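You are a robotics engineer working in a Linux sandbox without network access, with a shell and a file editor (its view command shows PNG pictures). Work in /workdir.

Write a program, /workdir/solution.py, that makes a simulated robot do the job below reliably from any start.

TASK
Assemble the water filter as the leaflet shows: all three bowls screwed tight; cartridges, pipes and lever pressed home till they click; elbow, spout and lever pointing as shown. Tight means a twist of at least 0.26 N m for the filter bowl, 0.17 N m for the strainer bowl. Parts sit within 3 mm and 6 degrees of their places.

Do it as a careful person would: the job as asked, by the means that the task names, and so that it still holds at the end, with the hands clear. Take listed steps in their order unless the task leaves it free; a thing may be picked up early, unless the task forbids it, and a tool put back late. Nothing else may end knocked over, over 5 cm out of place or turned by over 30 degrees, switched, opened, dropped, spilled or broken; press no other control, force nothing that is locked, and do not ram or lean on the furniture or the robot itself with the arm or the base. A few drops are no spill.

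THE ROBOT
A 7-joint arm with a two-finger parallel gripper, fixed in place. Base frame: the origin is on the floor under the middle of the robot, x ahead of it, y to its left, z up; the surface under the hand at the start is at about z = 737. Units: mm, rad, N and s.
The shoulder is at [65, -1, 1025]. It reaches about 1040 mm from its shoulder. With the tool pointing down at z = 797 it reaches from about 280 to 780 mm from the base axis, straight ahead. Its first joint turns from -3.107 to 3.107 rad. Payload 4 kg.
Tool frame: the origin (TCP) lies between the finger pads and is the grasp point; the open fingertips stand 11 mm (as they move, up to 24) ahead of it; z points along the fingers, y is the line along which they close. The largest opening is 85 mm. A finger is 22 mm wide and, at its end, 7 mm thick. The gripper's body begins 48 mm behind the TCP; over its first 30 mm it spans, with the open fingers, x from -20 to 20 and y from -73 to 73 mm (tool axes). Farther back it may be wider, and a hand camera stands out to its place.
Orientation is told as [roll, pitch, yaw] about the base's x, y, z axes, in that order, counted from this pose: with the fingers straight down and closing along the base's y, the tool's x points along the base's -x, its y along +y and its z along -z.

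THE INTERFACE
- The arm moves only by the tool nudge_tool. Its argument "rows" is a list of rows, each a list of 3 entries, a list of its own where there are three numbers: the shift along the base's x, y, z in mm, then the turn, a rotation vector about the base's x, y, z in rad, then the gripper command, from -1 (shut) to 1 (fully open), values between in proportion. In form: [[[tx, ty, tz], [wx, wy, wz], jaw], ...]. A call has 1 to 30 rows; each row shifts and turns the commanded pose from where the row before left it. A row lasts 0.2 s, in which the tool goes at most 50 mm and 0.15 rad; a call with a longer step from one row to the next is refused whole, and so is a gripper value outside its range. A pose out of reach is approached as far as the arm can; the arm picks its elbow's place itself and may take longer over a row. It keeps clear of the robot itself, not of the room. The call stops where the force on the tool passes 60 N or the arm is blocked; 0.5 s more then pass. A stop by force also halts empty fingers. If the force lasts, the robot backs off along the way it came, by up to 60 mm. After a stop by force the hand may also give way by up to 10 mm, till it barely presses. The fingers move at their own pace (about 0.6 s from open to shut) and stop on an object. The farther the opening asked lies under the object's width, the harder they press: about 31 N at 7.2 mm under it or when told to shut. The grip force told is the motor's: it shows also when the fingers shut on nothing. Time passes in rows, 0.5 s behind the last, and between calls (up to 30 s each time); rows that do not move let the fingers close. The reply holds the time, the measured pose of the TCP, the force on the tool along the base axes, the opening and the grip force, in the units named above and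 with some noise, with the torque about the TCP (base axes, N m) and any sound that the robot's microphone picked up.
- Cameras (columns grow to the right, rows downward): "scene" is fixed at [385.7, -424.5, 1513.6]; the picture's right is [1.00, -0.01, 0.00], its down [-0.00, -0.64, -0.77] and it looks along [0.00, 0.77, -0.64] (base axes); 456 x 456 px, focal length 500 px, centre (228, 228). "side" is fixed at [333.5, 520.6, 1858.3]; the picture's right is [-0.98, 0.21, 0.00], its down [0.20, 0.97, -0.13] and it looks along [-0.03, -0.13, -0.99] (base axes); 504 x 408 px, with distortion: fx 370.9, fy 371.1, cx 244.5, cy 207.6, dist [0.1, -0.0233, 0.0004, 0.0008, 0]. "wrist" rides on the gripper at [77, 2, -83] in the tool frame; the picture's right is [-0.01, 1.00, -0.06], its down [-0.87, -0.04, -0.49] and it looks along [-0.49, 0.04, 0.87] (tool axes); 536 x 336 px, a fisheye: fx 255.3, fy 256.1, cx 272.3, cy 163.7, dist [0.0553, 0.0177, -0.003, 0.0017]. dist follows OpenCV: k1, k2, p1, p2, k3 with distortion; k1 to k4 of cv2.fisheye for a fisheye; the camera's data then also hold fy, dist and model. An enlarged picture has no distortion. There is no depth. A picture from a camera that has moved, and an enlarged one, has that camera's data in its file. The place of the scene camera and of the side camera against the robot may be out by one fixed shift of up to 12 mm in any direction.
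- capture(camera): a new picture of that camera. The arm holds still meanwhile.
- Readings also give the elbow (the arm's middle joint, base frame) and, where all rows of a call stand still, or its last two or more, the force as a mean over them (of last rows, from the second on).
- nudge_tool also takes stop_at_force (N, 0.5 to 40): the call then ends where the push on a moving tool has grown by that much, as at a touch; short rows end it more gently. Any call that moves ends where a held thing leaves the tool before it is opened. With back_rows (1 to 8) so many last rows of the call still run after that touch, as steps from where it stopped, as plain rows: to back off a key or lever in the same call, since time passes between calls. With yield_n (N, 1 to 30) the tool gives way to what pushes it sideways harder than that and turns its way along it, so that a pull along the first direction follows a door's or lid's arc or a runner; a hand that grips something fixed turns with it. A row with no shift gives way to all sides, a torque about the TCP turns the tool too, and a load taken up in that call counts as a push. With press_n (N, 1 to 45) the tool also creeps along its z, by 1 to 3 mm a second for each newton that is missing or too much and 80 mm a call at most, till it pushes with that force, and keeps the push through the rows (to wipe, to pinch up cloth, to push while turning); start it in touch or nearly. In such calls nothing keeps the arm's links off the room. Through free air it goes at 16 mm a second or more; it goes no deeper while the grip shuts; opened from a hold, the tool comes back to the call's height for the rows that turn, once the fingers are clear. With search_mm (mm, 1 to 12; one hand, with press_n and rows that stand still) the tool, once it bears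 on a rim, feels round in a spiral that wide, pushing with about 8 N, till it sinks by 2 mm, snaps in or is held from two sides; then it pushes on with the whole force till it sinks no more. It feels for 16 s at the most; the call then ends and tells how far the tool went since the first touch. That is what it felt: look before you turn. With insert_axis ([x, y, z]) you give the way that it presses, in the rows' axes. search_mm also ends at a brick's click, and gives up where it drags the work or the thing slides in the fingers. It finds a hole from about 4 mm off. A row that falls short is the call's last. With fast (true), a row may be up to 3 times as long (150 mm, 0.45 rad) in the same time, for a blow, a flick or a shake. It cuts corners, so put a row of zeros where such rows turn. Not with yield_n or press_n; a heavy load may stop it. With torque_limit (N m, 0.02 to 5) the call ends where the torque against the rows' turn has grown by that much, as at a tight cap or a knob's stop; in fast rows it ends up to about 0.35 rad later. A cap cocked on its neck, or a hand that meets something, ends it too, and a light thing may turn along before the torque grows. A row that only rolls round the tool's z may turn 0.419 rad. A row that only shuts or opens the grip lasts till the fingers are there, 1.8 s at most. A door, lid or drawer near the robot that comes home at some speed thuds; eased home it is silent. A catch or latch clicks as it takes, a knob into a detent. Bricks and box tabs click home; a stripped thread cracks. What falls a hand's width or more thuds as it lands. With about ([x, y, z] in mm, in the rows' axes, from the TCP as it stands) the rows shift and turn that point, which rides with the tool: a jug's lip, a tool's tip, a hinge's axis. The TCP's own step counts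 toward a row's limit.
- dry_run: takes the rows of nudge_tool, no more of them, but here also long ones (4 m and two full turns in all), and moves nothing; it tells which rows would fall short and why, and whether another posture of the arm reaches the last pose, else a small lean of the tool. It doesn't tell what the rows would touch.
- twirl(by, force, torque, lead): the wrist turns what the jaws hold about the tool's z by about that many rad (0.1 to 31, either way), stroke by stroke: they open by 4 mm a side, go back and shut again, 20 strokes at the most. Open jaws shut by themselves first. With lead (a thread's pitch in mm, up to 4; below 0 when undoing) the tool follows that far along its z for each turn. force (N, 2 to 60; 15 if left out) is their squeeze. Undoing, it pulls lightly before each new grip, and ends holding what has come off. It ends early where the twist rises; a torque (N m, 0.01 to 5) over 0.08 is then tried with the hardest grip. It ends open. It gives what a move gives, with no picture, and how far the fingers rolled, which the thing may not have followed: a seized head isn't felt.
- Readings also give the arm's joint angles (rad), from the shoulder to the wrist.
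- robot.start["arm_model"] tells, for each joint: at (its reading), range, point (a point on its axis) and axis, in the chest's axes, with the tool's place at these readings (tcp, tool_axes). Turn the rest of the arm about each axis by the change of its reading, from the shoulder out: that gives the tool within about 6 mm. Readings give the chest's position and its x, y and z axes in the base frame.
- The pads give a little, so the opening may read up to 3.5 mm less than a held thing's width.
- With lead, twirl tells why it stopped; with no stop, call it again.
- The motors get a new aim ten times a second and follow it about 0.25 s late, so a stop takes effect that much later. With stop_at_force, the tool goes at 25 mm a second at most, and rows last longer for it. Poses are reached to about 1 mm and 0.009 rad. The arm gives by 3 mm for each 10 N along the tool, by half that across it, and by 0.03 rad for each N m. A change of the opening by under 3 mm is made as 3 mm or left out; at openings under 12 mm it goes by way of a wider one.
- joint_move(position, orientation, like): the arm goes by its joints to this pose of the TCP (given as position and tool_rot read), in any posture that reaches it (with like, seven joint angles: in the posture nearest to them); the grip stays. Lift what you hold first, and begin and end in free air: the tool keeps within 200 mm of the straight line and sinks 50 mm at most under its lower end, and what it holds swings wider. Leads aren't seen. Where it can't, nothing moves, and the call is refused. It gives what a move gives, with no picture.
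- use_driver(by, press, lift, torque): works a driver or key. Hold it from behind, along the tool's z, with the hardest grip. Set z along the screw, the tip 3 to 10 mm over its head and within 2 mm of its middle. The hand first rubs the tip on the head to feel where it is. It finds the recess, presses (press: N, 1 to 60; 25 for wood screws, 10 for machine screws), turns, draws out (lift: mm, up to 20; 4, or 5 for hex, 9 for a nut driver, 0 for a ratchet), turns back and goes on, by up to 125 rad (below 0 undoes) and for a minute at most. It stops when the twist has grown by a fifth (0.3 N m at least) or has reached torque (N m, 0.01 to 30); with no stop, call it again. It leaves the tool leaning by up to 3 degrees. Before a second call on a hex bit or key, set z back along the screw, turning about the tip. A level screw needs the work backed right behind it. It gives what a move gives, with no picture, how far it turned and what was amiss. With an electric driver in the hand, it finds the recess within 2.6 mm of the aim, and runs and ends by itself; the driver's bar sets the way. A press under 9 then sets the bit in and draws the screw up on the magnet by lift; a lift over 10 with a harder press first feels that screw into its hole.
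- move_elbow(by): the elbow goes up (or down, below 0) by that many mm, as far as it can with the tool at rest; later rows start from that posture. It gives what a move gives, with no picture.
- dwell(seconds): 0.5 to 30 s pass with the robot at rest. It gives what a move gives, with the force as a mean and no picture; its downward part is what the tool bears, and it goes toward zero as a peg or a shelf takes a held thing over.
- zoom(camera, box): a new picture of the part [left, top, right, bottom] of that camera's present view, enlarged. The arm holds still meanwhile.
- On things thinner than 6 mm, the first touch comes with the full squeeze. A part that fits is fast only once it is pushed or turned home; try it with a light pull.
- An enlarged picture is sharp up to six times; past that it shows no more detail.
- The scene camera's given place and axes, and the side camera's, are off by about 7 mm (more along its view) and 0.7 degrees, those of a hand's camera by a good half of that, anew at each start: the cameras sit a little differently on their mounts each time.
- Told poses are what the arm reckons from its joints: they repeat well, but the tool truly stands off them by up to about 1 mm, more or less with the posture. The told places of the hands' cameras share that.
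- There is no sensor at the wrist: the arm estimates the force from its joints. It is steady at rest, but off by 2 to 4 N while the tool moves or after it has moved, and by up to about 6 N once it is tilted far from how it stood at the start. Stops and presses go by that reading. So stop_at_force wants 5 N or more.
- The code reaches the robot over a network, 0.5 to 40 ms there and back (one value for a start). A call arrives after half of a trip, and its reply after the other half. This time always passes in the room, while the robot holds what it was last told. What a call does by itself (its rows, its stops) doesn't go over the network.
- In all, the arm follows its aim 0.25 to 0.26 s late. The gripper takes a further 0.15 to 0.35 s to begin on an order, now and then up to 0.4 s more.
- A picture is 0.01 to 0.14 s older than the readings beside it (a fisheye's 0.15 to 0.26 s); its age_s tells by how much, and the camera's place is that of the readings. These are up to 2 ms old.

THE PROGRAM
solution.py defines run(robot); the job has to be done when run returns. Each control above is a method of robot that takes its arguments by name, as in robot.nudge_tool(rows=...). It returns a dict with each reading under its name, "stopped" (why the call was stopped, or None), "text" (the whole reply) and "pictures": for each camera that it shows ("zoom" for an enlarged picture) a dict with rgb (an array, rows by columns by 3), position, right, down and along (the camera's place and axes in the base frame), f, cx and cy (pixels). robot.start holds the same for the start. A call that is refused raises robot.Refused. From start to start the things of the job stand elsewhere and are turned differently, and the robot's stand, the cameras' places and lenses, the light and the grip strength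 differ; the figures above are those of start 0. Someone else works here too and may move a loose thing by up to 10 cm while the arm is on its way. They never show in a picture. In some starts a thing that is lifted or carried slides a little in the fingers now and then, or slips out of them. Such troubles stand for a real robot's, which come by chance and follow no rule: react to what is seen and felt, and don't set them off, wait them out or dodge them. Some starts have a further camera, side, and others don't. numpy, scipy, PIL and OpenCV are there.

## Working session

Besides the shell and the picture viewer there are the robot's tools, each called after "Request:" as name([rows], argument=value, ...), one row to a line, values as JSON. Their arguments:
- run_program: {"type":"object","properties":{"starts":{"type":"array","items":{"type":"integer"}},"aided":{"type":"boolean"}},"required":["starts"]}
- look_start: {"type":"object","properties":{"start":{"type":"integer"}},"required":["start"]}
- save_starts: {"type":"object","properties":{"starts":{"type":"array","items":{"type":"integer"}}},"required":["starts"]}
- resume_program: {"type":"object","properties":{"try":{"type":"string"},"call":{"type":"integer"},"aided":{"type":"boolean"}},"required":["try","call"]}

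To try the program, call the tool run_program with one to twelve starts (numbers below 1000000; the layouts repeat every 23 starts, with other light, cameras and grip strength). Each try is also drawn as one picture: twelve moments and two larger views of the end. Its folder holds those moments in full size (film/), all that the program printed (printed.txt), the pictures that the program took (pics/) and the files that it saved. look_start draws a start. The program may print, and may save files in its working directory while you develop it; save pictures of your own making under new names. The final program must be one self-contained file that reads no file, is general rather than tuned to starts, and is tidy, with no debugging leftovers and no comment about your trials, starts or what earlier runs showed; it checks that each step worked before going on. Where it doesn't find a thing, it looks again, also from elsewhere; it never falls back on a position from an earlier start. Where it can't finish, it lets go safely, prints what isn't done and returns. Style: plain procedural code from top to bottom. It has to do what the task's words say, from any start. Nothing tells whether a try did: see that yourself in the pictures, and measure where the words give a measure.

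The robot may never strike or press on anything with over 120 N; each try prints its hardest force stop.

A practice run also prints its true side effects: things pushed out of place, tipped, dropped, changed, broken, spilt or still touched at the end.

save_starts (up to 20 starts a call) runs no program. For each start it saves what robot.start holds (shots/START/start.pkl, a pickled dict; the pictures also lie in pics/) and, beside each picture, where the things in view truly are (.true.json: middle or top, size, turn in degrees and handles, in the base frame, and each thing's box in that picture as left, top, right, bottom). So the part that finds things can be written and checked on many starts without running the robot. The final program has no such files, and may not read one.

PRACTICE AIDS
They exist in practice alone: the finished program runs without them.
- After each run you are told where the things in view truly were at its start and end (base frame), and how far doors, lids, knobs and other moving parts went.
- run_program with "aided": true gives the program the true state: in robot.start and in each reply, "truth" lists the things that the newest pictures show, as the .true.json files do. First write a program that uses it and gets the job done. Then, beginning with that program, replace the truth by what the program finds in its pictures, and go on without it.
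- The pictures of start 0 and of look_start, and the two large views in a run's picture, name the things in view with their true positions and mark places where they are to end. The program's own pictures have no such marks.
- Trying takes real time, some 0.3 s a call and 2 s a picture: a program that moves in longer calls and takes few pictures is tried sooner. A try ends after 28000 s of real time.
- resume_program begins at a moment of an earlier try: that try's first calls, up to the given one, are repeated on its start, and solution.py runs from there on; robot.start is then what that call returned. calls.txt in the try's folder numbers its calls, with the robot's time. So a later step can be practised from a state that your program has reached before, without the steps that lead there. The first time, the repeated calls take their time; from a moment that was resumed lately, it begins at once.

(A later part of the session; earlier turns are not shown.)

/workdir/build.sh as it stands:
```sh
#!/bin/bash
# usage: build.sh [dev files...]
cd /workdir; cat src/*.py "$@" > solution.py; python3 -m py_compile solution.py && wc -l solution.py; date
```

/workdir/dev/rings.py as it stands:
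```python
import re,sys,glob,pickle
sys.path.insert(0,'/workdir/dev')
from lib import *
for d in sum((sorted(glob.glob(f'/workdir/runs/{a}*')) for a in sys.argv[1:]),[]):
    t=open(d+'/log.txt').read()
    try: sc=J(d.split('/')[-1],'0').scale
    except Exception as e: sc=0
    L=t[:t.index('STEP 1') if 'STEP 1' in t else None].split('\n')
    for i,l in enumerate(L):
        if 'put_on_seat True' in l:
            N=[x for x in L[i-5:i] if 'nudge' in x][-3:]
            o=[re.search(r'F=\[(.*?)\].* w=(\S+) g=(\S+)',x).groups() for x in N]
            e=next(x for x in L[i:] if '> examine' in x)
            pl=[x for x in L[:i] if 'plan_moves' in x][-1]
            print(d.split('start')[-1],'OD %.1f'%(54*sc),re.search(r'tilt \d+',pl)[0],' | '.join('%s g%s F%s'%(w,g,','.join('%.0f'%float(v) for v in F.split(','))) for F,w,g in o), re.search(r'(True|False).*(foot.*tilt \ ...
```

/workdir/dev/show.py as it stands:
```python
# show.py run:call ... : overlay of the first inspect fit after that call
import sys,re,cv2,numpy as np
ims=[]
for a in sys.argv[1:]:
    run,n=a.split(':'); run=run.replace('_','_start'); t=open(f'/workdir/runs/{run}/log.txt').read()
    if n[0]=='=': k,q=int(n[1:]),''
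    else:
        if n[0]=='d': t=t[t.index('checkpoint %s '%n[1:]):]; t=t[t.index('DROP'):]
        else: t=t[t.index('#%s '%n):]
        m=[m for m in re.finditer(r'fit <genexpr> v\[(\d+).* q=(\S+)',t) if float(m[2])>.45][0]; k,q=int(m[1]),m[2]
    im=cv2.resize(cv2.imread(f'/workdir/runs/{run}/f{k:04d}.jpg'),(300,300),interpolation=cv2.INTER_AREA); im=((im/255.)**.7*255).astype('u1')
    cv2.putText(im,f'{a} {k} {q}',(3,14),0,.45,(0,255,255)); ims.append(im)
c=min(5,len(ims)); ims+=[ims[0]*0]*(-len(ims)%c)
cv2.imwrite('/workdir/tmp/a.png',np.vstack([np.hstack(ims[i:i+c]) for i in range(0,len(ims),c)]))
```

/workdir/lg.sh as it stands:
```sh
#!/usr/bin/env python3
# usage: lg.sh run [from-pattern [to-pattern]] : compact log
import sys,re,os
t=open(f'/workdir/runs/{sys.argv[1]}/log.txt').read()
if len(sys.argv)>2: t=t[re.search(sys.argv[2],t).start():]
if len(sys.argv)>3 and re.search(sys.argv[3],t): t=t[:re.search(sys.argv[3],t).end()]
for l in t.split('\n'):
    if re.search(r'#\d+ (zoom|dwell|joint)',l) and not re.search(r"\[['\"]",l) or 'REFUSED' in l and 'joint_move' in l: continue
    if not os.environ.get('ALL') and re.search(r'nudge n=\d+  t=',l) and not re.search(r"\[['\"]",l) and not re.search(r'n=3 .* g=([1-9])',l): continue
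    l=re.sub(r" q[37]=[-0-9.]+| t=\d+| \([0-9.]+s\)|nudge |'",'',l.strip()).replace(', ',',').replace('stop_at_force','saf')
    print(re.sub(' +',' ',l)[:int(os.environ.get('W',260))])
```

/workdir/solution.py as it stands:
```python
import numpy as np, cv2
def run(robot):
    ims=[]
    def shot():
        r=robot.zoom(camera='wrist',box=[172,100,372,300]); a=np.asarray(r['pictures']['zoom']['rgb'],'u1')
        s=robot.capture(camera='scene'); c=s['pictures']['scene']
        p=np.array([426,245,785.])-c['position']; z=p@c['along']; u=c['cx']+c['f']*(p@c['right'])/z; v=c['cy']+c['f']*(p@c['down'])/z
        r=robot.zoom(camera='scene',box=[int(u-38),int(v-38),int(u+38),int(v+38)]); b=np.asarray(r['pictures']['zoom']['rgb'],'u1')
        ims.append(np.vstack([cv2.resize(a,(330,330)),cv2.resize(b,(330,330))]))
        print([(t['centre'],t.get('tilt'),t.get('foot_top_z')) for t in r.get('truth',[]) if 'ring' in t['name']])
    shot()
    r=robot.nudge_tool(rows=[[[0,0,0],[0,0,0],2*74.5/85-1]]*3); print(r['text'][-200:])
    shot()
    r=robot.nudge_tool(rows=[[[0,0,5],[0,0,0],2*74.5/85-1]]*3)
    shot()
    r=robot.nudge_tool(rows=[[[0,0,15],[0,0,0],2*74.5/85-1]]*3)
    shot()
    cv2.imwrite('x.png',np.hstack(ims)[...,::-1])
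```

```bash
cd /workdir && cat dev/lib.py | head -60; cat src/80_grip.py; sed -n 50,109p src/60_kit.py
```

```text
import glob,os,pickle,sys,time,json
exec(''.join(open(f).read() for f in sorted(glob.glob('/workdir/src/*.py'))))
from PIL import Image
sys.path.insert(0,'/workdir')
from mont import mont
np.set_printoptions(precision=2,suppress=True,linewidth=170)
def loadv(f):
    d=pickle.load(open(f,'rb')); d['rgb']=cv2.imdecode(d['rgb'],1); d['file']=f; d.setdefault('arm',[]); d['play']=1.2 if d.get('camera')=='scene' else .25; return Record(**d)
def V(run,*ns): return [loadv(f'/workdir/runs/{run}/v{n:04d}.pkl') for n in ns]
def J(run,name):
    job=Record(**pickle.load(open(f'/workdir/runs/{run}/c_{name}.pkl','rb'))[1]); job.kinds=kit_shapes(job.scale)
    for p in job.parts.values(): p.kind=job.kinds[p.name.rstrip(' 12')]; p.blanks=[]; set_pose(job,p,p.pose)
    return job
def views(run,tag=None):
    vs=[loadv(f) for f in sorted(glob.glob(f'/workdir/runs/{run}/v*.pkl'))]
    return [v for v in vs if tag is None or v.tag==tag or (isinstance(tag,tuple) and v.tag in tag)]
def label(im,t):
    im=im.copy(); cv2.putText(im,str(t),(4,16),0,.55,(255,255,0),1); return im
def cached(run):
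    job=pickle.load(open('/workdir/tmp/cache.pkl','rb'))[run]; vs=views(run)
    for v in vs: v.pose=v.told@job.correction
    return job,vs
RUNS=sorted((os.path.basename(d) for d in glob.glob('/workdir/runs/008*')),key=lambda s:int(s.split('start')[1])%23)
def ortho(v,P,lo,hi,res,step,gamma=.7):
    g=np.stack(np.meshgrid(np.arange(lo[0],hi[0],res),np.arange(hi[1],lo[1],-res),[0.]),-1)[:,:,0]
    im=sample(v.rgb,project(v,carry(P,g))); im=((im/255.)**gamma*255).astype('u1')
    for x in np.arange(np.ceil(lo[0]/step)*step,hi[0],step):
        for y in np.arange(np.ceil(lo[1]/step)*step,hi[1],step): cv2.circle(im,(int(round((x-lo[0])/res)),int(round((hi[1]-y)/res))),1,(255,255,0),-1)
        cv2.putText(im,'%d'%x,(int((x-lo[0])/res)-8,10),0,.33,(255,255,255))
    for y in np.arange(np.ceil(lo[1]/step)*step,hi[1],step): cv2.putText(im,'%d'%y,(0,int((hi[1]-y)/res)+3),0,.33,(255,255,255))
    return im
def room_others(job):
    L,w=job.leaflet; s=job.scale
    foot=pose(L[:3,3],frame(Z,L[:3,0]))
    return [box(L,[-.505*w,0,-3],[.505*w,.73*w,0]),box(foot,[-.505*w,0,0],[.505*w,.459*w,8]),box(job.manifold,np.array([-160,-66,0])*s,np.array([160,66,33])*s)]
def draw(v,kind,where,im=None,col=(0,255,0)):
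    im=v.rgb.copy() if im is None else im
    for p in project(v,carry(where,outline(kind,where,v.pose[:3,3])[0])): cv2.circle(im,(int(p[0]*8),int(p[1]*8)),6,col,-1,cv2.LINE_AA,3)
    return im
def crop(v,im,point,half,size=300):
    c=project(v,point); h=half/pixel_size(v,point); k=size/2/h
    return cv2.warpAffine(im,np.array([[k,0,size/2-k*c[0]],[0,k,size/2-k*c[1]]]),(size,size))
def fits(run):
    f=open(f'/workdir/runs/{run}/fits.pkl','rb'); out=[]
    while True:
        try: out.append(pickle.load(f))
        except EOFError: return out
# ---------------------------------------------------------------- choosing grips

def grips_at(points, closing, width, tilts, depths, cost=0.0, rolls=(0 * Z,), corners=()):
    """Rows (point, approach, closing line, width, depth, offset, cost); the tilt counts from the part's -z, else its -x.

    The point lies a depth behind the middle of the fingertips, or as far inside one of their `corners`, which lets
    tilted fingers reach a part that lies low. On a round piece, the grips are also turned by the `rolls`.
    """
    first = -X if closing[2] > 0.5 else -Z
    bites = [(depth, 0) for depth in depths] + [(depth, side * (11 - depth)) for depth in corners for side in (-1, 1)]
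    axes = [(turn(roll) @ turn(closing * np.radians(tilt)) @ first, turn(roll) @ closing, abs(tilt) / 200 + np.linalg.norm(roll))
            for roll in rolls for tilt in tilts]
    return [[*point, *approach, *(line * side), width, depth, offset,
             cost + skew + (max(depths) - depth + abs(offset) / 3) / 12 + 0.4 * max(4 - depth, 0)]
            for point in points for approach, line, skew in axes for depth, offset in bites for side in (-1, 1)]


def grip_table(name):
    fan, both_ways = range(0, 181, 15), range(-180, 180, 15)
    slight, full = np.c_[[0, -0.22, 0.22, -0.44, 0.44]], np.c_[[0, -0.25, 0.25, -0.6, 0.6, -1.1, 1.1, 1.57]]
    if "ring" in name:
        return (grips_at([Z * 2], Y, 56.2, [0, 12, 24, 45, 70], [1, 2, 3, 4])
                + grips_at([(0, 24.1, 2)], Y, 8, [-15, 0, 15], [1, 2, 3, 4], 1.5, slight * X, [1.5]))
    if "cartridge" in name:
        return grips_at([Z * 22, Z * 48, Z * 62, Z * 76], Y, 31.2, fan, [5, 9, 13])
    if "filter bowl" in name:
        return grips_at([Z * 30, Z * 54, Z * 70, Z * 86], Y, 53.4, fan, [10, 17])
    if "strainer bowl" in name:
        return grips_at([Z * 30, Z * 40], Y, 36.6, fan, [6, 10, 14]) + grips_at([Z * 27], Z, 54, [0], [8], 1.0)
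    if "gauze" in name:
        return (grips_at([Z * 14, Z * 32], Y, 19.6, fan, [4, 7], corners=[5])
                + grips_at([Z * 22], Z, 44, [0], [2, 5], 1.0, corners=[5]))
    if "link" in name:
        return (grips_at([Z * 56], Y, 12, range(-45, 46, 15), [6, 9])
                + grips_at([Z * 36], X, 68, both_ways, [4], 1.0, corners=[3])
                + grips_at([Z * 56], Z, 12, both_ways, [4], 1.0, full * X, [3])
                + grips_at([(-28, 0, 25), (28, 0, 25)], X, 12, both_ways, [4], 2.0, full * Z, [3]))
    if "elbow" in name:
        return (grips_at([Z * 46], Y, 18, range(-45, 46, 15), [9], 0.0, slight * Z)
                + grips_at([(14.1, 0, 46)], X, 46.2, both_ways, [4.5, 6], 0.3, slight[:3] * Z / 2, [4.5, 6])
                + grips_at([Z * 12, Z * 24], X, 11.6, both_ways, [3, 4.5], 0.8, full * Z, [3])
                + grips_at([(29, 0, 46)], Z, 10.6, both_ways, [3, 5], 0.8, full * X, [4]))
    if "lever" in name:
        return (grips_at([Z * 12], Y, 23.8, both_ways, [3, 7], 0.0, np.outer(range(-4, 5), Z / 4))
                + grips_at([(13.9, 0, 16)], X, 51.6, both_ways, [3, 8], 1.0, slight[:3] * Z, [2.5, 5])
                + grips_at([Z * 10.5], Z, 21, both_ways, [3, 7], 2.0))
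    return (grips_at([(2, 0, 122)], Y, 12, range(-30, 46, 15), [14])
            + grips_at([(8.8, 0, 141)], Y, 12, range(-15, 91, 15), [11], 0.5)
            + grips_at([(36, 0, 150)], Y, 12, range(-60, 61, 15), [8], 1.5, slight * X)
            + grips_at([Z * 50, Z * 100], X, 12, both_ways, [4], 3.0, full * Z, [3])
            + grips_at([(36, 0, 150)], Z, 12, both_ways, [4], 3.0, slight * X, [3]))


def clears_part(job, kind, hold, opening):
    """Whether the hand, at a pose in a part's frame, is clear of that part."""
    balls = np.vstack([hand_balls(job, opening), finger_balls(opening)])
    return min((distance_to(solid, carry(hold, balls[:, :3])) - balls[:, 3]).min() for solid in kind.solids) > 1


def grips_of(job, part):
    """The grips of a part. `hold` is the tool's pose in the part's frame, `point` lies between the pads."""
    if not hasattr(part.kind, "grips"):
        part.kind.grips = []
        for row in np.array(grip_table(part.name)):
            point, approach, closing, width = row[:3] * job.scale, row[3:6], row[6:9], row[9] * job.scale
            hold = pose(point, frame(approach, np.cross(closing, approach))) @ pose((row[11], 0, row[10] - fingertip(width)))
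            if clears_part(job, part.kind, hold, width + 4):
                part.kind.grips.append(Record(hold=hold, point=point, width=width, cost=row[12], askew=None))
    return part.kind.grips


def grips_for_corner(job, part):
    """More grips for a part in a tight place: at finer tilts, and begun askew, so that the fingers turn it straight."""
    grips, up = [], part.pose[2, :3]
    for grip in grips_of(job, part):
        if part.kind.round or grip.hold[:3, 2] @ up < -0.7 and abs(grip.hold[:3, 1] @ up) < 0.55:
            for tilt, skew in lattice((-1, 2), (-5, 6) if grip.width < 14 and abs(up[2]) < 0.5 else (0, 1)) * [0.087, 0.14]:
                hold = turned_about(grip.hold, grip.point, grip.hold[:3, 1] * tilt)
                askew = Record(hold=turned_about(hold, grip.point, up * skew), cost=grip.cost + 3 * abs(skew),
                               width=grip.width / np.cos(skew) + 22 * np.tan(abs(skew)))
                if clears_part(job, part.kind, askew.hold, askew.width + 8):
                    grips.append(Record(hold=hold, point=grip.point, width=grip.width, cost=grip.cost, askew=askew))
    return grips


def way_out(tools):
    """The steepest way up that keeps to the plane between the fingers."""
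    return unit(Z - tools[..., :3, 1] * tools[..., 2:3, 1])


def pose_costs(job, part, tools, width, leeway=0.0):
    """How awkward each tool pose is for taking or leaving a part; infinite where it can't be done.

    With `leeway`, the hand may come that many mm nearer to things.
    """
    costs = np.full(len(tools), np.inf)
    opening = min(width + 9, FULL_OPENING)
    fingers, hand = np.vstack([finger_balls(width), finger_balls(opening)]), hand_balls(job, opening)
    lowest = carry(tools, fingers[:, :3])[..., 2].min(1) - job.level
    left = np.flatnonzero((tools[:, 2, 2] < 0.1) & (np.abs(tools[:, 2, 1]) < 0.55) & (lowest > -0.2 - min(leeway, 1.1)))
    if not len(left):
        return costs
    joints, slack = joints_for(job.arm, tools[left])
    total = 2 * np.maximum(0.45 - slack, 0) + np.maximum(np.abs(joints[:, 6]) - 2.2, 0) + 2 * np.abs(tools[left, 2, 1])
    total += np.maximum(1.0 - lowest[left], 0)
    clear = (slack > max(0.08 - 0.02 * leeway, 0.03)) & (forearm_gaps(job, joints) > 10 - 2 * leeway)
    for rise in (0, 60, 20, 40):
        left, total = left[clear], total[clear]
        if not len(left):
            return costs
        raised = tools[left]
        raised[:, :3, 3] += way_out(raised) * rise
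        near = gaps_of(job, fingers, raised, (part.name, "table"))
        far = gaps_of(job, hand, raised, (part.name,))
        total += 0.25 * np.maximum(1 - near / 8, 0) + 0.4 * np.maximum(1 - far / 22, 0) ** 2
        total += np.maximum(1.5 - near, 0) + 0.5 * np.maximum(4 - far, 0)
        clear = (near > 0.3 - leeway) & (far > 1 - leeway) & (joints_for(job.arm, raised)[1] > max(0.06 - 0.02 * leeway, 0.02))
    balls = np.vstack([fingers, hand])
    for solid in job.clutter:
        total += np.clip(-(distance_to(solid, carry(tools[left], balls[:, :3])) - balls[:, 3]).min(1) / 8, 0, 4)
    costs[left[clear]] = total[clear]
    return costs


def grip_costs(job, part, grips, poses, extra=0.0, leeway=0.0):
    """For each of some poses of a part and each grip, the cost of having the hand there."""
    costs = np.zeros((len(poses), len(grips)))
    widths = np.array([grip.width for grip in grips])
    for width in set(widths):
        tools = np.array(poses)[:, None] @ np.array([grip.hold for grip in grips])[widths == width]
        costs[:, widths == width] = pose_costs(job, part, tools.reshape(-1, 4, 4), width, leeway).reshape(len(poses), -1)
    return costs + np.reshape(extra, (-1, 1)) + np.array([grip.cost for grip in grips]) / 2


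def likenesses(part, where):
    """The poses that can't be told from this one."""
    return spins(where, 24 if part.kind.round else 1)


def free_spots(job, part):
    """Three places on the worktop, at an easy reach, where a part may be laid down."""
    points = carry(job.worktop, lattice(*zip(job.extent[0] + 65, job.extent[1] - 65, (15, 15)), (4, 5)))
    solids = [solid for name, solids in job.solids.items() if name not in ("table", part.name) for solid in solids]
    room = np.min([distance_to(solid, points) for solid in solids], 0)
    merit = np.minimum(room, part.kind.size + 45) - 0.15 * np.abs(np.hypot(points[:, 0], points[:, 1]) - 520)
    spots = []
    for _ in range(3):
        spots.append(points[merit.argmax()] - 4 * Z)
        merit[np.linalg.norm(points - spots[-1], axis=1) < 90] = -np.inf
    return spots


def lowest_point(kind, poses):
    return (carry(poses, kind.balls[:, :3])[..., 2] - kind.balls[:, 3]).min(-1)


def rests_at(job, part, spot):
    """The poses in which a part may be laid down at a spot, clear of all else."""
    poses = np.array([pose(spot, turn(Z * yaw)) @ lie for lie in part.kind.rests[:2 if part.kind.round else None]
                      for yaw in np.arange(0, 6.2, 7 if part.kind.round and abs(lie[2, 2]) > 0.9 else np.pi / 4)])
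    grounded = lowest_point(part.kind, poses) < job.level + 2
    return poses[grounded & (gaps_of(job, part.kind.balls, poses, ("table", part.name)) > 8)]


def best_moves(grips, starts, take, goals, leave, final):
    total = take.min(0) + leave.min(0)
    return [Record(cost=total[k], grip=grips[k], start=starts[take[:, k].argmin()], goal=goals[leave[:, k].argmin()],
                   final=final) for k in np.argsort(total)[:6] if np.isfinite(total[k])]


def plan_moves(job, part, goals, extra=0.0):
    """Ways to take a part to one of some poses, or to a rest from where that is easier; the best first.

    Failing those, or with no goals, ways just to get it out of where it lies.
    """
    grips, starts = grips_of(job, part), likenesses(part, part.pose)
    take = grip_costs(job, part, grips, starts)
    more = grips_for_corner(job, part) if take.min() > 1.8 else []
    for leeway in (0, 3, 7) if more else ():
        costs = grip_costs(job, part, [grip.askew for grip in more], starts, 0.0, leeway)
        best = np.argsort(costs.min(0))[:30]
        grips, take = grips + [more[k] for k in best], np.hstack([take, costs[:, best]])
        if np.isfinite(take.min()):
            break
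    leave = np.full((len(goals), len(grips)), np.nan) if goals else np.zeros((1, len(grips)))

    def leaving(taking):
        """The costs at the goals, worked out only for the grips that can be taken."""
        new = np.flatnonzero(np.isfinite(taking.min(0)) & np.isnan(leave[0]))
        if len(new):
            leave[:, new] = grip_costs(job, part, [grips[k] for k in new], goals, extra)
        return np.where(np.isnan(leave), np.inf, leave)

    moves = best_moves(grips, starts, take, goals, leaving(take), True) if goals else []
    for spot in free_spots(job, part):
        if min((move.cost for move in moves), default=np.inf) < 2.6 or np.isinf(take).all():
            break
        for where in rests_at(job, part, spot):
            between = likenesses(part, where)
            there = grip_costs(job, part, grips, between)
            onward = min((there.min(0) + leaving(there).min(0)).min(), job.chance.uniform(8, 11)) + 1.0
            moves += best_moves(grips, starts, take, between, there + onward, False)[:1]
    moves = moves or best_moves(grips, starts, take, [None], np.zeros((1, len(grips))), False)
    return sorted(moves, key=lambda move: move.cost)


def kit_shapes(scale):
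    quarter = np.pi / 2

    def can(pieces, colour, radius, height, usual=(0,)):
        rests = [(Y * quarter, radius), (Y * 0, height / 2), (Y * np.pi, height / 2)]
        return shape(scale, pieces, colour, spaced(Z * 4, Z * (height - 4), 6), rests, usual,
                     round=True, radius=radius * scale, height=height * scale)

    wall = [box(where, (23.1, -5.4, 0), (27.7, 5.4, 4)) for where in spins(np.eye(4), 16)]
    ring = [rim(Z * height, radius) for height in (0, 4) for radius in (22.9, 28.1)]
    ring.append(Record(solids=wall, edges=[], flanks=rod(Z * 0, Z * 4, 28.1).flanks))
    cartridge = [rim(Z * 0.5, 16), rod(Z * 0.5, Z * 20, 16), rim(Z * 19.8, 16), rod(Z * 20, Z * 88, 15.6),
                 rim(Z * 87.7, 16), rod(Z * 88, Z * 93.8, 16), rim(Z * 93.8, 16)]
    bowl = [rim(Z * 0, 27.3), rod(Z * 0, Z * 16, 27.4), rim(Z * 16, 27.2), rod(Z * 16, Z * 105, 26.7),
            rim(Z * 105.2, 26.6)]
    strainer = [rim(Z * 0, 18.6), rod(Z * 0, Z * 16.3, 18.8), rim(Z * 16.3, 18.5), rod(Z * 16.3, Z * 53.3, 18.3),
                rim(Z * 53.4, 18.2)]
    gauze = [rim(Z * 0, 9.8), rod(Z * 0, Z * 43, 9.8), rim(Z * 43.8, 8.8)]
    link = tube([(-28, 0, 0), *bend((-14, 0, 42), 14, 0, quarter, 6), *bend((14, 0, 42), 14, quarter, np.pi, 6),
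                 (28, 0, 0)], 5.9) + 2 * [rim(X * -28, 5.8), rim(X * 28, 5.8)]
    spout = tube([(0, 0, 0), *bend((30, 0, 120), 30, 0, quarter, 9), *bend((42, 0, 128), 22, quarter, np.pi, 7),
                  (64, 0, 108)], 5.9) + 3 * [rim(Z * 0, 5.8), rim((64, 0, 108), 5.8)]
    elbow = [rim(Z * 0, 4.6), rod(Z * 2, Z * 34, 5.8), rim(Z * 35, 8.7), rod(Z * 35.5, Z * 53, 9), rim(Z * 55.9, 6.1),
             rod((9, 0, 46), (17, 0, 46), 7.2), rim((16.8, 0, 46), 7, X), rod((17, 0, 46), (36, 0, 46), 5.3),
             rim((37, 0, 46), 4.2, X)]
    lever = [rim(Z * 0, 11.9), rod(Z * 0, Z * 19, 11.9), rim(Z * 18.8, 11.9), rim(Z * 21, 10),
             block((11.2, -3.9, 13.5), (39.7, 3.9, 19))]
    rack = [block((-95, -55, 0), (95, 55, 22), 4.0), rim((70, -30, 22), 6.3)]
    brink = tube([(150.4 * x, 58.4 * y, DECK - 2.5) for x, y in ((1, 1), (-1, 1), (-1, -1), (1, -1), (1, 1))], 2.5)
    plate = block((-159.4, -65.9, 0), (159.4, 65.9, 4.8), 6.0)
    manifold = [Record(solids=plate.solids + [box(np.eye(4), (-152.6, -60.6, 0), (152.6, 60.6, DECK - 0.3))],
                       edges=[edge for edge in plate.edges if edge[2] > 4],
                       flanks=[flank for side in brink for flank in side.flanks[::2]])]
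    posts = [(place, 9.4, 9.4) for place in COLLETS] + [(place, 22.2, 17.2) for place in NECKS]
    for place, outer, inner in posts + [(STRAINER_NECK, 14.2, 10.5), (VALVE, 11.9, 11.9), (VALVE + 12.6 * Z, 3.75, 3.75)]:
        manifold += [rod((*place[:2], DECK), place, outer)] + [rim(place, radius) for radius in {outer, inner}]
    manifold += [rim(place, 5) for place in NECKS]
    return {
        "manifold": shape(scale, manifold, "blue", COLLETS, [], round=False),
        "seal ring": shape(scale, ring, "red", ring_points(25.4, 2, 16), [(Y * 0, 14 / scale + 2), (Y * 0, 2)],
                           round=True),
        "white cartridge": can(cartridge, "pale", 16, 95),
        "black cartridge": can(cartridge, "dark", 16, 95),
        "filter bowl": can(bowl, "blue", 27.4, 108),
        "strainer gauze": can(gauze, "grey", 9.8, 43.8, (1,)),
        "strainer bowl": can(strainer, "pale", 18.8, 56),
        "link pipe": shape(scale, link, "pale", spaced((-20, 0, 55), (20, 0, 55), 5),
                           [(Y * 0, 59), (X * quarter, 6), (X * -quarter, 6)], round=False),
        "inlet elbow": shape(scale, elbow, "blue", [*spaced(Z * 2, Z * 54, 5), *spaced((8, 0, 46), (35, 0, 46), 5)],
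                             [(X * 1.49, 8.2), (X * -1.49, 8.2), (Y * 2.96, 20)], (0, 1), round=False),
        "tap lever": shape(scale, lever, "blue", [*ring_points(8, 16, 6), *spaced((12, 0, 16), (38, 0, 16), 5)],
                           [(Y * 0, 16), (X * quarter, 11.9), (X * -quarter, 11.9), (X * np.pi, 5)], round=False),
        "curved spout": shape(scale, spout, "grey", [*spaced(Z * 25, Z * 115, 10), *bend((32, 0, 119), 32, 0, np.pi, 9)],
                              [(Y * 0.025, 105.3), (X * quarter, 6), (X * -quarter, 6)], round=False),
        "pipe rack": shape(scale, rack, "wood", lattice((-80, 81, 32), (-45, 46, 30), (22, 23)), [(Y * 0, 22)],
                           round=False),
    }
```

```bash
cd /workdir; ./build.sh; sed -i 's/^from lib import \*/ARGS=sys.argv[1:]\nfrom lib import */; s/for a in sys.argv\[1:\]/for a in ARGS/' dev/rings.py; OMP_NUM_THREADS=1 python dev/rings.py 020 021 2>&1 | head -5; grep -n "put_on_seat" runs/021_start18/log.txt | head -3
```

```text
2118 solution.py
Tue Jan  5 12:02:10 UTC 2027
104:> put_on_seat  True foot [-0.7 -0.6 38.2] @86
226:> put_on_seat  True foot [-0.1  0.5 39.9] @186
408:> put_on_seat  True foot [-0.7 -0.4 40.1] @313
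```

```bash
cd /workdir && sed -i "s/'put_on_seat True' in l/'put_on_seat  True' in l/; s/(54\*sc)/(56.2*sc)/" dev/rings.py; OMP_NUM_THREADS=1 python dev/rings.py 020 021 2>&1 | sed -E "s/[()']//g"
```

```text
46 OD 56.7 tilt 0 54.3 g0.3 F0,1,2 | 54.3 g1.7 F0,3,2 | 54.3 g0.8 F0,1,3 True, foot 42.2 tilt 16.8
46 OD 56.7 tilt 0 54.3 g0.0 F0,1,3 | 54.3 g1.4 F1,1,2 | 54.7 g1.6 F0,1,4 True, foot 34.1 tilt 0.6
47 OD 58.0 tilt 0 56.3 g0.1 F0,0,-1 | 56.3 g0.8 F1,-0,-0 | 56.3 g0.0 F1,0,1 True, foot 35.7 tilt 1.2
47 OD 58.0 tilt 12 56.3 g0.4 F1,1,1 | 56.3 g0.4 F2,1,1 | 56.3 g0.3 F1,1,0 True, foot 35.8 tilt 8.2
48 OD 58.0 tilt 0 56.4 g0.5 F2,0,-0 | 56.4 g0.1 F3,-1,0 | 56.4 g0.3 F2,-1,-1 True, foot 34.1 tilt 0.7
48 OD 58.0 tilt 0 56.4 g0.1 F0,0,-0 | 56.4 g0.4 F1,0,-1 | 56.4 g0.3 F1,1,-0 True, foot 34.1 tilt 0.5
49 OD 55.6 tilt 0 53.2 g0.1 F-0,0,-0 | 53.2 g1.2 F1,1,1 | 53.2 g0.2 F0,0,0 True, foot 35.1 tilt 1.0
49 OD 55.6 tilt 0 53.2 g0.0 F0,2,-1 | 53.2 g0.7 F-1,-0,0 | 53.2 g0.2 F0,1,0 True, foot 34.5 tilt 0.5
50 OD 53.2 tilt 12 51.3 g0.4 F-0,-1,3 | 51.3 g0.9 F1,1,5 | 51.3 g0.4 F-1,0,4 True, foot 34.6 tilt 0.2
50 OD 53.2 tilt 12 51.3 g0.2 F-1,-2,4 | 51.6 g1.2 F0,1,2 | 51.3 g1.1 F-1,1,3 True, foot 34.1 tilt 0.1
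51 OD 56.8 tilt 12 55.1 g0.0 F-2,-2,-0 | 55.1 g0.3 F-1,-1,-1 | 55.1 g0.0 F-1,-2,-0 True, foot 34.2 tilt 0.5
51 OD 56.8 tilt 12 55.1 g0.2 F-1,-1,-0 | 55.1 g0.4 F-0,-2,-1 | 55.1 g0.1 F-1,-3,-1 True, foot 33.9 tilt 0.5
52 OD 57.5 tilt 0 55.2 g0.5 F-0,0,-0 | 55.6 g0.6 F0,1,1 | 55.6 g1.0 F-2,-0,1 True, foot 33.9 tilt 0.4
52 OD 57.5 tilt 0 55.6 g0.8 F-0,-0,-0 | 55.6 g1.0 F0,1,-0 | 55.6 g0.1 F0,-0,-1 True, foot 34.4 tilt 0.3
53 OD 59.0 tilt 0 57.0 g0.0 F0,-1,-0 | 57.0 g0.0 F0,-1,-0 | 57.0 g0.0 F1,-1,-0 True, foot 34.9 tilt 1.8
53 OD 59.0 tilt 12 57.0 g0.1 F-0,-1,-1 | 57.0 g0.8 F1,1,-1 | 57.0 g0.1 F0,0,-0 True, foot 34.4 tilt 0.4
54 OD 60.3 tilt 0 58.5 g0.0 F-1,2,3 | 58.5 g0.7 F-1,1,4 | 58.5 g0.6 F-0,2,2 True, foot 34.1 tilt 0.5
54 OD 60.3 tilt 12 58.5 g0.4 F-1,1,2 | 58.5 g0.9 F1,3,2 | 58.5 g0.0 F-0,2,2 True, foot 34.9 tilt 8.2
55 OD 55.6 tilt 0 53.2 g0.5 F-1,0,-1 | 53.6 g1.3 F-0,-0,0 | 53.6 g1.7 F-0,-0,0 True, foot 34.6 tilt 0.7
55 OD 55.6 tilt 12 53.6 g0.5 F0,0,-0 | 54.0 g1.2 F1,1,-0 | 53.6 g0.4 F-0,1,-2 True, foot 33.8 tilt 0.5
56 OD 54.9 tilt 12 53.0 g0.2 F-0,-0,-1 | 53.0 g0.7 F1,-1,1 | 53.0 g0.6 F-1,0,0 True, foot 34.1 tilt 0.4
56 OD 54.9 tilt 0 53.0 g0.2 F-2,-0,0 | 53.4 g1.1 F0,-1,2 | 53.0 g0.3 F-1,-1,2 True, foot 34.8 tilt 0.7
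57 OD 58.6 tilt 12 56.5 g0.3 F-2,1,1 | 56.5 g0.7 F0,2,2 | 56.5 g0.3 F-1,1,1 True, foot 34.0 tilt 0.1
57 OD 58.6 tilt 12 56.5 g0.7 F-1,2,0 | 56.5 g1.1 F-1,-0,2 | 56.5 g0.2 F-1,1,1 True, foot 34.3 tilt 0.3
12 OD 52.8 tilt 0 51.2 g0.0 F-1,-2,0 | 51.2 g0.8 F1,-1,1 | 51.2 g0.1 F-1,-2,1 True, foot 33.9 tilt 0.5
12 OD 52.8 tilt 0 50.4 g0.3 F-1,-0,1 | 50.4 g1.2 F2,-0,2 | 50.9 g2.1 F0,-1,1 True, foot 42.0 tilt 17.2
13 OD 53.6 tilt 0 51.1 g0.5 F-1,0,1 | 51.6 g0.6 F-0,1,2 | 51.1 g0.5 F-1,1,1 True, foot 34.1 tilt 0.7
13 OD 53.6 tilt 0 51.1 g0.7 F0,1,1 | 51.6 g0.1 F-0,1,1 | 51.6 g0.5 F0,1,2 True, foot 33.9 tilt 0.6
14 OD 54.2 tilt 12 52.5 g0.5 F1,0,1 | 52.5 g0.9 F0,1,2 | 52.5 g2.1 F1,1,2 True, foot 34.5 tilt 0.7
14 OD 54.2 tilt 12 52.5 g0.2 F0,-1,0 | 52.5 g2.3 F1,-0,2 | 53.8 g9.8 F-1,-1,7 True, foot 33.7 tilt 0.6
15 OD 58.5 tilt 12 56.4 g0.0 F0,0,-0 | 56.4 g0.9 F-0,1,0 | 56.4 g0.1 F-0,0,-0 True, foot 34.1 tilt 0.4
15 OD 58.5 tilt 12 56.4 g0.0 F-0,-1,-0 | 56.4 g1.0 F-0,1,-0 | 56.4 g0.3 F0,0,-1 True, foot 34.1 tilt 0.4
16 OD 57.8 tilt 12 56.6 g0.1 F2,1,2 | 56.6 g0.9 F2,1,4 | 56.6 g0.7 F1,1,2 True, foot 33.9 tilt 0.2
16 OD 57.8 tilt 0 56.6 g0.1 F2,-1,1 | 56.6 g1.1 F3,1,3 | 56.6 g0.2 F2,-0,3 True, foot 34.0 tilt 0.4
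17 OD 52.5 tilt 0 50.5 g0.4 F0,-0,1 | 50.5 g1.1 F1,-0,0 | 50.5 g1.4 F-2,-5,-1 True, foot 34.1 tilt 0.4
17 OD 52.5 tilt 12 50.5 g0.3 F0,-0,0 | 50.8 g0.8 F2,0,1 | 50.5 g0.3 F2,-1,0 True, foot 34.5 tilt 0.2
18 OD 53.6 tilt 12 51.3 g0.0 F-0,0,1 | 51.7 g1.4 F2,-1,2 | 51.3 g0.0 F2,-0,1 False, foot 38.2 tilt 0.2
18 OD 53.6 tilt 12 51.3 g0.0 F0,-1,-0 | 51.3 g0.7 F-1,1,-0 | 51.3 g0.2 F-1,-1,1 False, foot 39.9 tilt 0.2
18 OD 53.6 tilt 12 51.3 g0.7 F0,-1,0 | 52.1 g3.6 F-3,-0,4 | 52.1 g5.7 F-2,0,4 True, foot 41.8 tilt 17.0
18 OD 53.6 tilt 0 52.1 g0.0 F-1,-0,2 | 52.1 g1.0 F-3,-1,2 | 52.1 g0.2 F-3,0,0 True, foot 33.5 tilt 0.6
19 OD 59.8 tilt 0 58.5 g0.9 F0,0,-2 | 58.5 g0.1 F1,0,0 | 58.5 g0.3 F-0,-0,-1 True, foot 34.0 tilt 0.2
19 OD 59.8 tilt 12 57.3 g0.1 F1,-1,0 | 57.6 g1.0 F2,0,0 | 57.3 g0.5 F0,-1,1 True, foot 34.5 tilt 0.6
21 OD 60.2 tilt 0 58.5 g0.6 F1,-0,-0 | 58.5 g0.7 F2,0,1 | 58.5 g0.0 F3,0,1 True, foot 34.7 tilt 1.3
21 OD 60.2 tilt 12 58.5 g0.0 F-0,0,1 | 58.5 g0.0 F1,-0,1 | 58.5 g0.3 F0,-0,0 True, foot 35.9 tilt 8.7
22 OD 56.3 tilt 0 54.4 g0.2 F-1,-2,1 | 54.7 g1.9 F1,-0,1 | 54.7 g1.4 F1,-1,1 True, foot 34.3 tilt 0.6
22 OD 56.3 tilt 12 54.7 g0.1 F-0,-2,2 | 54.7 g0.5 F2,-0,2 | 54.7 g0.3 F2,0,2 True, foot 34.4 tilt 0.3
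69 OD 56.6 tilt 0 54.5 g0.1 F1,-1,0 | 54.5 g2.0 F2,1,2 | 54.5 g1.8 F2,-1,0 True, foot 34.2 tilt 0.3
69 OD 56.6 tilt 0 54.5 g0.4 F2,-0,1 | 54.8 g0.8 F1,2,0 | 54.5 g0.6 F1,0,-0 True, foot 34.1 tilt 0.3
```

```bash
cd /workdir && W=170 ./lg.sh 021_start21 "checkpoint 1 " "STEP 1" 2>/dev/null | grep -v "fit track_man" | tail -16; W=170 ./lg.sh 021_start12 "checkpoint 1 " "STEP 1" 2>/dev/null | grep -v -E "fit track_man|genexpr" | tail -30
```

```text
#128 n=1 {saf: 9} p=[462.6,229.4,817.4] F=[-0.2,0.4,1.1] M=[-0.18,-0.03,0.02] w=58.5 g=0.0 
#130 n=6 {saf: 7} p=[462.6,229.0,803.5] F=[0.2,-0.3,0.1] M=[0.09,0.1,-0.12] w=58.5 g=0.3 
> put_on_seat True foot [ 0.2 0.1 38.8] @130
fit examine v[135,138,139] q=0.73 d=[-0.1 0.1 -3.1] rot=[-0.13,-0.09,-0.39]
> examine seal ring 2 True off [ 0.2 -0.1] foot 35.9 tilt 8.7 yaw 157.6 @140
#143 n=3 {saf: 9} p=[464.4,226.6,828.4] F=[0.8,1.1,1.2] M=[-0.14,0.2,-0.09] w=50.4 g=0.1 
#144 n=23 {saf: 14} p=[464.0,226.6,806.0] F=[0.4,0.1,1.3] M=[-0.25,0.08,0.05] w=50.4 g=0.0 
> push_from_above seal ring 2 False @146
fit examine v[149,152,153] q=0.74 d=[ 0.2 -0. -0.3] rot=[-0.14,-0.03,-0.39]
> examine seal ring 2 True off [ 0.3 -0.1] foot 35.6 tilt 8.3 yaw 135.4 @154
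#157 n=4 {saf: 9} p=[464.6,226.7,828.6] F=[1.0,0.8,0.5] M=[-0.16,0.28,-0.04] w=50.4 g=0.0 
#158 n=24 {saf: 14} p=[465.1,226.8,804.5] F=[2.2,-0.3,1.2] M=[-0.08,0.36,0.09] w=50.4 g=0.1 
> push_from_above seal ring 2 False @160
fit examine v[163,166,167] q=0.74 d=[ 0.1 -0.1 0.5] rot=[0.02,0.0,-0.0]
> examine seal ring 2 True off [0.1 0. ] foot 36.0 tilt 1.0 yaw 135.4 @168
STEP 1
fit see_in_hand v[112,113] q=0.79 d=[-0.1 0.7 0.3] rot=[-0.01,0.0,-0.0]
fit see_in_hand v[117,118] q=0.84 d=[ 0. -0.1 -0.6] rot=[-0.02,-0.0,-0.0]
fit see_in_hand v[117,118] q=0.85 d=[ 0.2 -0.5 -1.1] rot=[-0.03,-0.01,-0.0]
#121 n=2 {saf: 9} p=[553.4,221.8,818.9] F=[-0.5,-1.3,1.3] M=[0.18,-0.05,0.09] w=50.4 g=0.5 
#122 n=1 {saf: 9} p=[554.1,222.2,814.6] F=[-0.9,-0.2,1.4] M=[0.05,-0.06,0.1] w=50.4 g=0.3 
#124 n=6 {saf: 7} p=[554.6,221.7,803.4] F=[0.3,-1.2,1.2] M=[0.24,-0.05,0.14] w=50.9 g=2.1 
> put_on_seat True foot [ 0.3 0.7 40.1] @124
fit examine v[129,132,133] q=0.87 d=[0.2 0.2 1.7] rot=[-0.31,0.13,-1.54]
> examine seal ring 2 True off [-0.2 -0.3] foot 42.0 tilt 17.2 yaw 76.1 @134
#137 n=4 {saf: 9} p=[555.4,222.0,825.3] F=[-1.4,-0.6,0.5] M=[0.2,-0.09,0.17] w=44.8 g=0.0 
#138 n=21 {saf: 14} p=[555.5,222.1,804.1] F=[0.6,-1.2,0.3] M=[0.13,0.11,0.15] w=44.8 g=0.1 
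> push_from_above seal ring 2 False @140
fit examine v[143,146,147] q=0.79 d=[-1.3 -0.5 -6.8] rot=[0.11,0.13,-2.01]
> examine seal ring 2 True off [-0.6 -1.2] foot 34.8 tilt 8.2 yaw -39.0 @148
#151 n=3 {saf: 9} p=[555.1,222.5,826.0] F=[-0.8,-0.6,-0.2] M=[0.08,-0.02,0.07] w=44.8 g=0.1 
#152 n=22 {saf: 14} p=[555.0,222.5,804.2] F=[-0.8,-1.9,-0.1] M=[0.32,0.0,0.22] w=44.8 g=0.0 
> push_from_above seal ring 2 False @154
fit examine v[157,160,161] q=0.77 d=[-0.9 -0.7 0.4] rot=[0.12,-0.04,-0.77]
> examine seal ring 2 True off [ 0. -1.] foot 35.2 tilt 7.0 yaw -83.2 @162
> plan_moves seal ring 2 [(1.8,tilt 0 w 53,True)] @171
fit reach_for v[175] q=0.61 d=[ 1. 0.8 -0. ] rot=[-0.0,0.0,0.0]
#176 n=6 {saf: 9} p=[552.3,220.2,802.0] F=[-0.1,-0.9,0.3] M=[-0.05,-0.01,0.14] w=74.4 g=0.1 
#178 n=6 {saf: 12} p=[552.9,219.7,862.2] F=[-0.6,-1.4,-2.0] M=[0.22,0.05,-0.09] w=50.9 g=0.1 
fit see_in_hand v[180,181] q=0.30 d=[ 0. -0.1 0.1] rot=[0.0,-0.0,-0.0]
fit see_in_hand v[180,181] q=0.30 d=[ 0.2 -0.1 0.3] rot=[0.01,-0.01,-0.0]
> see_in_hand False @181
> give_up_for_lost None @182
fit examine v[185,188,189] q=0.79 d=[-1. -0. -5.] rot=[0.01,-0.01,-0.0]
> examine seal ring 2 True off [-0.6 -0.9] foot 33.7 tilt 1.0 yaw -0.0 @190
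STEP 1
```

```bash
cd /workdir && python dev/show.py 021_21:=135 021_21:=138 021_21:=139 021_21:=163 021_21:=167 021_12:=143 021_12:=146 021_12:=147 021_12:=185 021_12:=189
```

```text
(no output)
```

View /workdir/tmp/a.png

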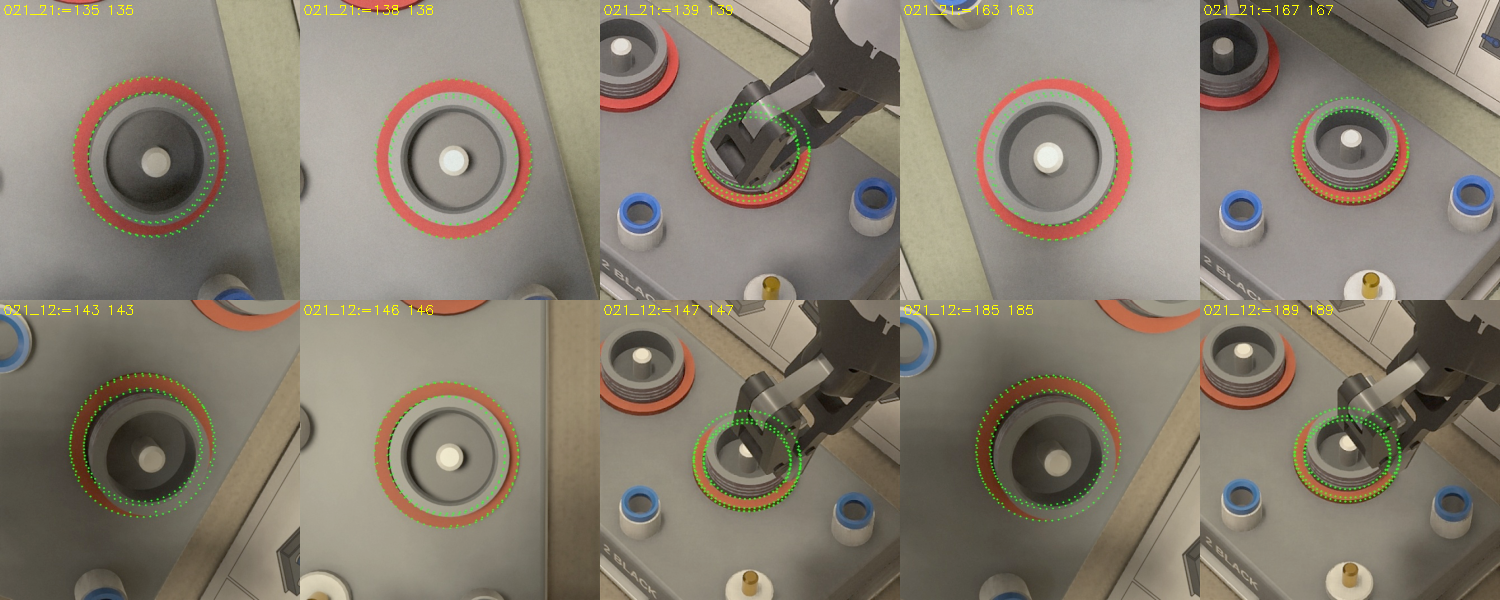

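```bash
cd /workdir && cat src/70_find.py | sed -n 1,150p
```

```text
# ---------------------------------------------------------------- finding parts

COLOURS = ("red", "blue", "wood", "dark", "pale", "grey")
WAYS = 8  # edges are sorted into so many directions
ON_TABLE = (10, 10, 0.6, 0.008, 0.008, 0.3)  # how freely a part at rest may shift and turn in a fit


def outline(kind, where, eye):
    """The points of a part's edges that are seen from the eye, and their tangents, in the part's frame."""
    eye = carry(inverse(where), eye)
    middle, axis, radius = kind.flanks[:, :3], kind.flanks[:, 3:6], kind.flanks[:, 6:]
    aside = np.cross(axis, eye - middle)
    sine = np.minimum(radius / (np.linalg.norm(aside, axis=1, keepdims=True) + 1e-6), 1)
    near, aside = np.cross(unit(aside), axis) * sine, unit(aside) * np.sqrt(1 - sine ** 2)
    broadside = np.linalg.norm(np.cross(axis, unit(eye - middle)), axis=1) * np.sqrt(1 - sine[:, 0] ** 2)
    kept = np.arange(len(middle)) * 0.618 % 1 < 1.3 * broadside - 0.1
    edges = np.vstack([kind.edges] + [np.hstack([middle + radius * (near + side * aside), axis])[kept] for side in (-1, 1)])
    edges = edges[~blocked(kind.solids, eye, edges[:, :3], -0.45)]
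    return edges[:, :3], edges[:, 3:]


def drawn(view, where, points, tangents):
    """The pixels of edge points, and the edges' normals in the picture."""
    pixels = project(view, carry(where, points))
    return pixels, unit((project(view, carry(where, points + tangents)) - pixels)[:, ::-1] * [1, -1])


def seen_edges(view, kind, where, reach, others):
    """Points of a part's outline, where they are seen, the normals in mm a pixel, and how clear the edges are."""
    points, tangents = outline(kind, where, view.pose[:3, 3])
    world = carry(where, points)
    pixels, normals = drawn(view, where, points, tangents)
    size = pixel_size(view, world)
    offset, strength = nearest_edges(view, pixels, normals, np.clip(reach / size.mean(), 1.5, 40))
    shown = in_picture(view, pixels, 6) & ~hidden_by_hand(view, world) & ~blocked(others, view.pose[:3, 3], world, -1.0)
    found = points, pixels + normals * offset[:, None], normals * size[:, None], strength ** 2 / (strength ** 2 + 0.018 ** 2)
    return [column[shown] for column in found]


def fit_pose(views, kind, guess, freedom, others=(), about=None, reaches=(3.0, 2.0, 1.2, 0.8)):
    """Fits a part's outline to the views. Gives its pose and the share of the outline that is seen there.

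    `freedom` tells how far the part may well be shifted along and turned about the axes of the frame `about`.
    Each view may also be off a little as a whole, by its `play`.
    """
    about = pose(carry(guess, kind.middle)) if about is None else about
    within = inverse(about) @ guess

    def placed(x):
        return about @ pose(x[:3] * freedom[:3], turn(x[3:6] * freedom[3:])) @ within

    def as_seen(x):
        where = placed(x)
        return [(view, shifted(where, view.pose[:3, :2] @ off * view.play)) for view, off in zip(views, x[6:].reshape(-1, 2))]

    def misses(x):
        return np.concatenate([((project(view, carry(where, points)) - pixels) * normals).sum(1)
                               for (view, where), (points, pixels, normals, _) in zip(as_seen(x), seen)])

    x = np.zeros(6 + 2 * len(views))
    for reach in reaches:
        seen = [seen_edges(view, kind, where, reach, others) for view, where in as_seen(x)]
        clear = np.concatenate([edges[3] for edges in seen])
        if len(clear) < 12:
            return guess, 0.0
        grain = np.concatenate([np.linalg.norm(edges[2], axis=1) for edges in seen]) + 0.3
        slopes = (np.array([misses(x + step) for step in np.eye(len(x)) * 1e-3]) - misses(x)).T * 1e3
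        for _ in range(3):
            left = misses(x)
            weight = clear * (0.6 / grain / (1 + (left / (0.4 * reach)) ** 2)) ** 2
            x = x - np.linalg.solve(slopes.T * weight @ slopes + np.eye(len(x)), slopes.T @ (weight * left) + x)
    return placed(x), float((clear * np.exp(-0.5 * (misses(x) / grain) ** 2)).sum() / (len(clear) + 5))


def coarse_pixels(view, cell):
    return np.stack(np.meshgrid(np.arange(0, view.rgb.shape[1], cell), np.arange(0, view.rgb.shape[0], cell)), -1)


def edge_maps(view, cell):
    """Coarse maps of the picture's edges, one for each of the WAYS, with `cell` pixels to a cell."""
    image = tints(view)
    down, right = (slope / (image[..., :1] + 25) for slope in np.gradient(image, axis=(0, 1)))
    rises = [np.linalg.norm(right * np.cos(a) + down * np.sin(a), axis=2) for a in np.arange(WAYS) * np.pi / WAYS]
    rises = np.maximum(np.array(rises) - 1.5 * np.roll(rises, WAYS // 2, 0), 0) ** 2
    spread = np.ones((int(cell) * 2 + 1,) * 2)
    edges = [cv2.dilate((rise / (rise + 0.016 ** 2)).astype(np.float32), spread) for rise in rises]
    return np.array([sample(cv2.blur(edge - 0.5 * across, spread.shape), coarse_pixels(view, cell))
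                     for edge, across in zip(edges, np.roll(edges, WAYS // 2, 0))])


def ways_of(normals):
    return np.round(np.arctan2(normals[:, 1], normals[:, 0]) * WAYS / np.pi).astype(int) % WAYS


def fit_among(views, kind, poses, shifts, freedom, others=(), about=None):
    """As fit_pose, but starting from the first pose and from the likeliest of all the poses at all the shifts."""
    merit, count = np.zeros((len(poses), len(shifts))), np.full((len(poses), 1), 10)
    for view in views:
        cell = max(1.3 / pixel_size(view, carry(poses[0], kind.middle)), 1.0)
        maps = np.pad(edge_maps(view, cell), ((0, 0), (1, 1), (1, 1)), constant_values=0.15)
        for k, where in enumerate(poses):
            points, tangents = (column[::2] for column in outline(kind, where, view.pose[:3, 3]))
            world, (pixels, normals) = carry(where, points), drawn(view, where, points, tangents)
            shown = in_picture(view, pixels) & ~hidden_by_hand(view, world) & ~blocked(others, view.pose[:3, 3], world, -1.0)
            cells = np.round(project(view, world[shown] + shifts[:, None]) / cell) + 1
            cells = np.clip(cells, 0, np.array(maps.shape[:0:-1]) - 1).astype(int)
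            merit[k] += maps[ways_of(normals[shown]), cells[..., 1], cells[..., 0]].sum(1)
            count[k] += shown.sum()
    guesses = [poses[0]]
    for k in np.argsort(-(merit / count).ravel())[:40]:
        guess = shifted(poses[k // len(shifts)], shifts[k % len(shifts)])
        if len(guesses) < 7 and min(apart(kind, guess, other) for other in guesses) > 2.8:
            guesses.append(guess)
    fits = [fit_pose(views, kind, guess, freedom, others, about) for guess in guesses]
    return fits[int(np.argmax([share + 0.015 * (k == 0) for k, (_, share) in enumerate(fits)]))]


def apart(kind, one, other):
    """How far a part moves, at the most, from one pose to another."""
    points = np.array([kind.middle + Z * kind.size, kind.middle - Z * kind.size]) if kind.round else kind.balls[:, :3]
    return np.linalg.norm(carry(one, points) - carry(other, points), axis=1).max()


def cue_maps(job, view, others, cell):
    """The edge maps, and then maps of how well the picture shows each of the COLOURS."""
    image, grid = tints(view), coarse_pixels(view, cell)
    ground, coarse = on_level(view, grid, job.level + 5), sample(image, grid)
    hidden = hidden_by_hand(view, ground) | blocked(others, view.pose[:3, 3], ground, 2.0)
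    hues = coarse[..., 1:] / (coarse[..., :1] + 12)
    bare = ~hidden & over_worktop(job, ground, 0)
    bare = bare if bare.sum() > 100 else np.ones_like(bare)
    bare &= coarse[..., 0] >= np.median(coarse[bare, 0])
    light = coarse[..., 0] / np.median(coarse[bare, 0])
    red, yellow = np.moveaxis(hues - np.median(hues[bare], 0), -1, 0)
    plain = np.minimum(3 - np.abs(red) / 0.1, 4 - np.abs(yellow + 0.08) / 0.1)
    colours = np.clip([red / 0.2 - 1, -yellow / 0.25 - 1, np.minimum(light / 0.15 - 1.5, 1 + (red + yellow) / 0.2),
                       np.minimum(2.5 - light / 0.25, plain + 1), np.minimum(light / 0.15 - 1.8, plain), plain], 0, 1)
    maps = np.vstack([edge_maps(view, cell), colours]).astype(np.float32)
    maps[:, hidden] = 0.15
    return maps


def over_worktop(job, points, margin):
    flat = carry(inverse(job.worktop), points)[..., :2]
    return ((flat > job.extent[0] - margin) & (flat < job.extent[1] + margin)).all(-1)


def merits_round(view, maps, cell, kind, where, reach):
    """How well a part's outline and colour suit the maps when slid by up to `reach` cells; the maps are padded for that."""
    pixels, normals = drawn(view, where, *outline(kind, where, view.pose[:3, 3]))
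```

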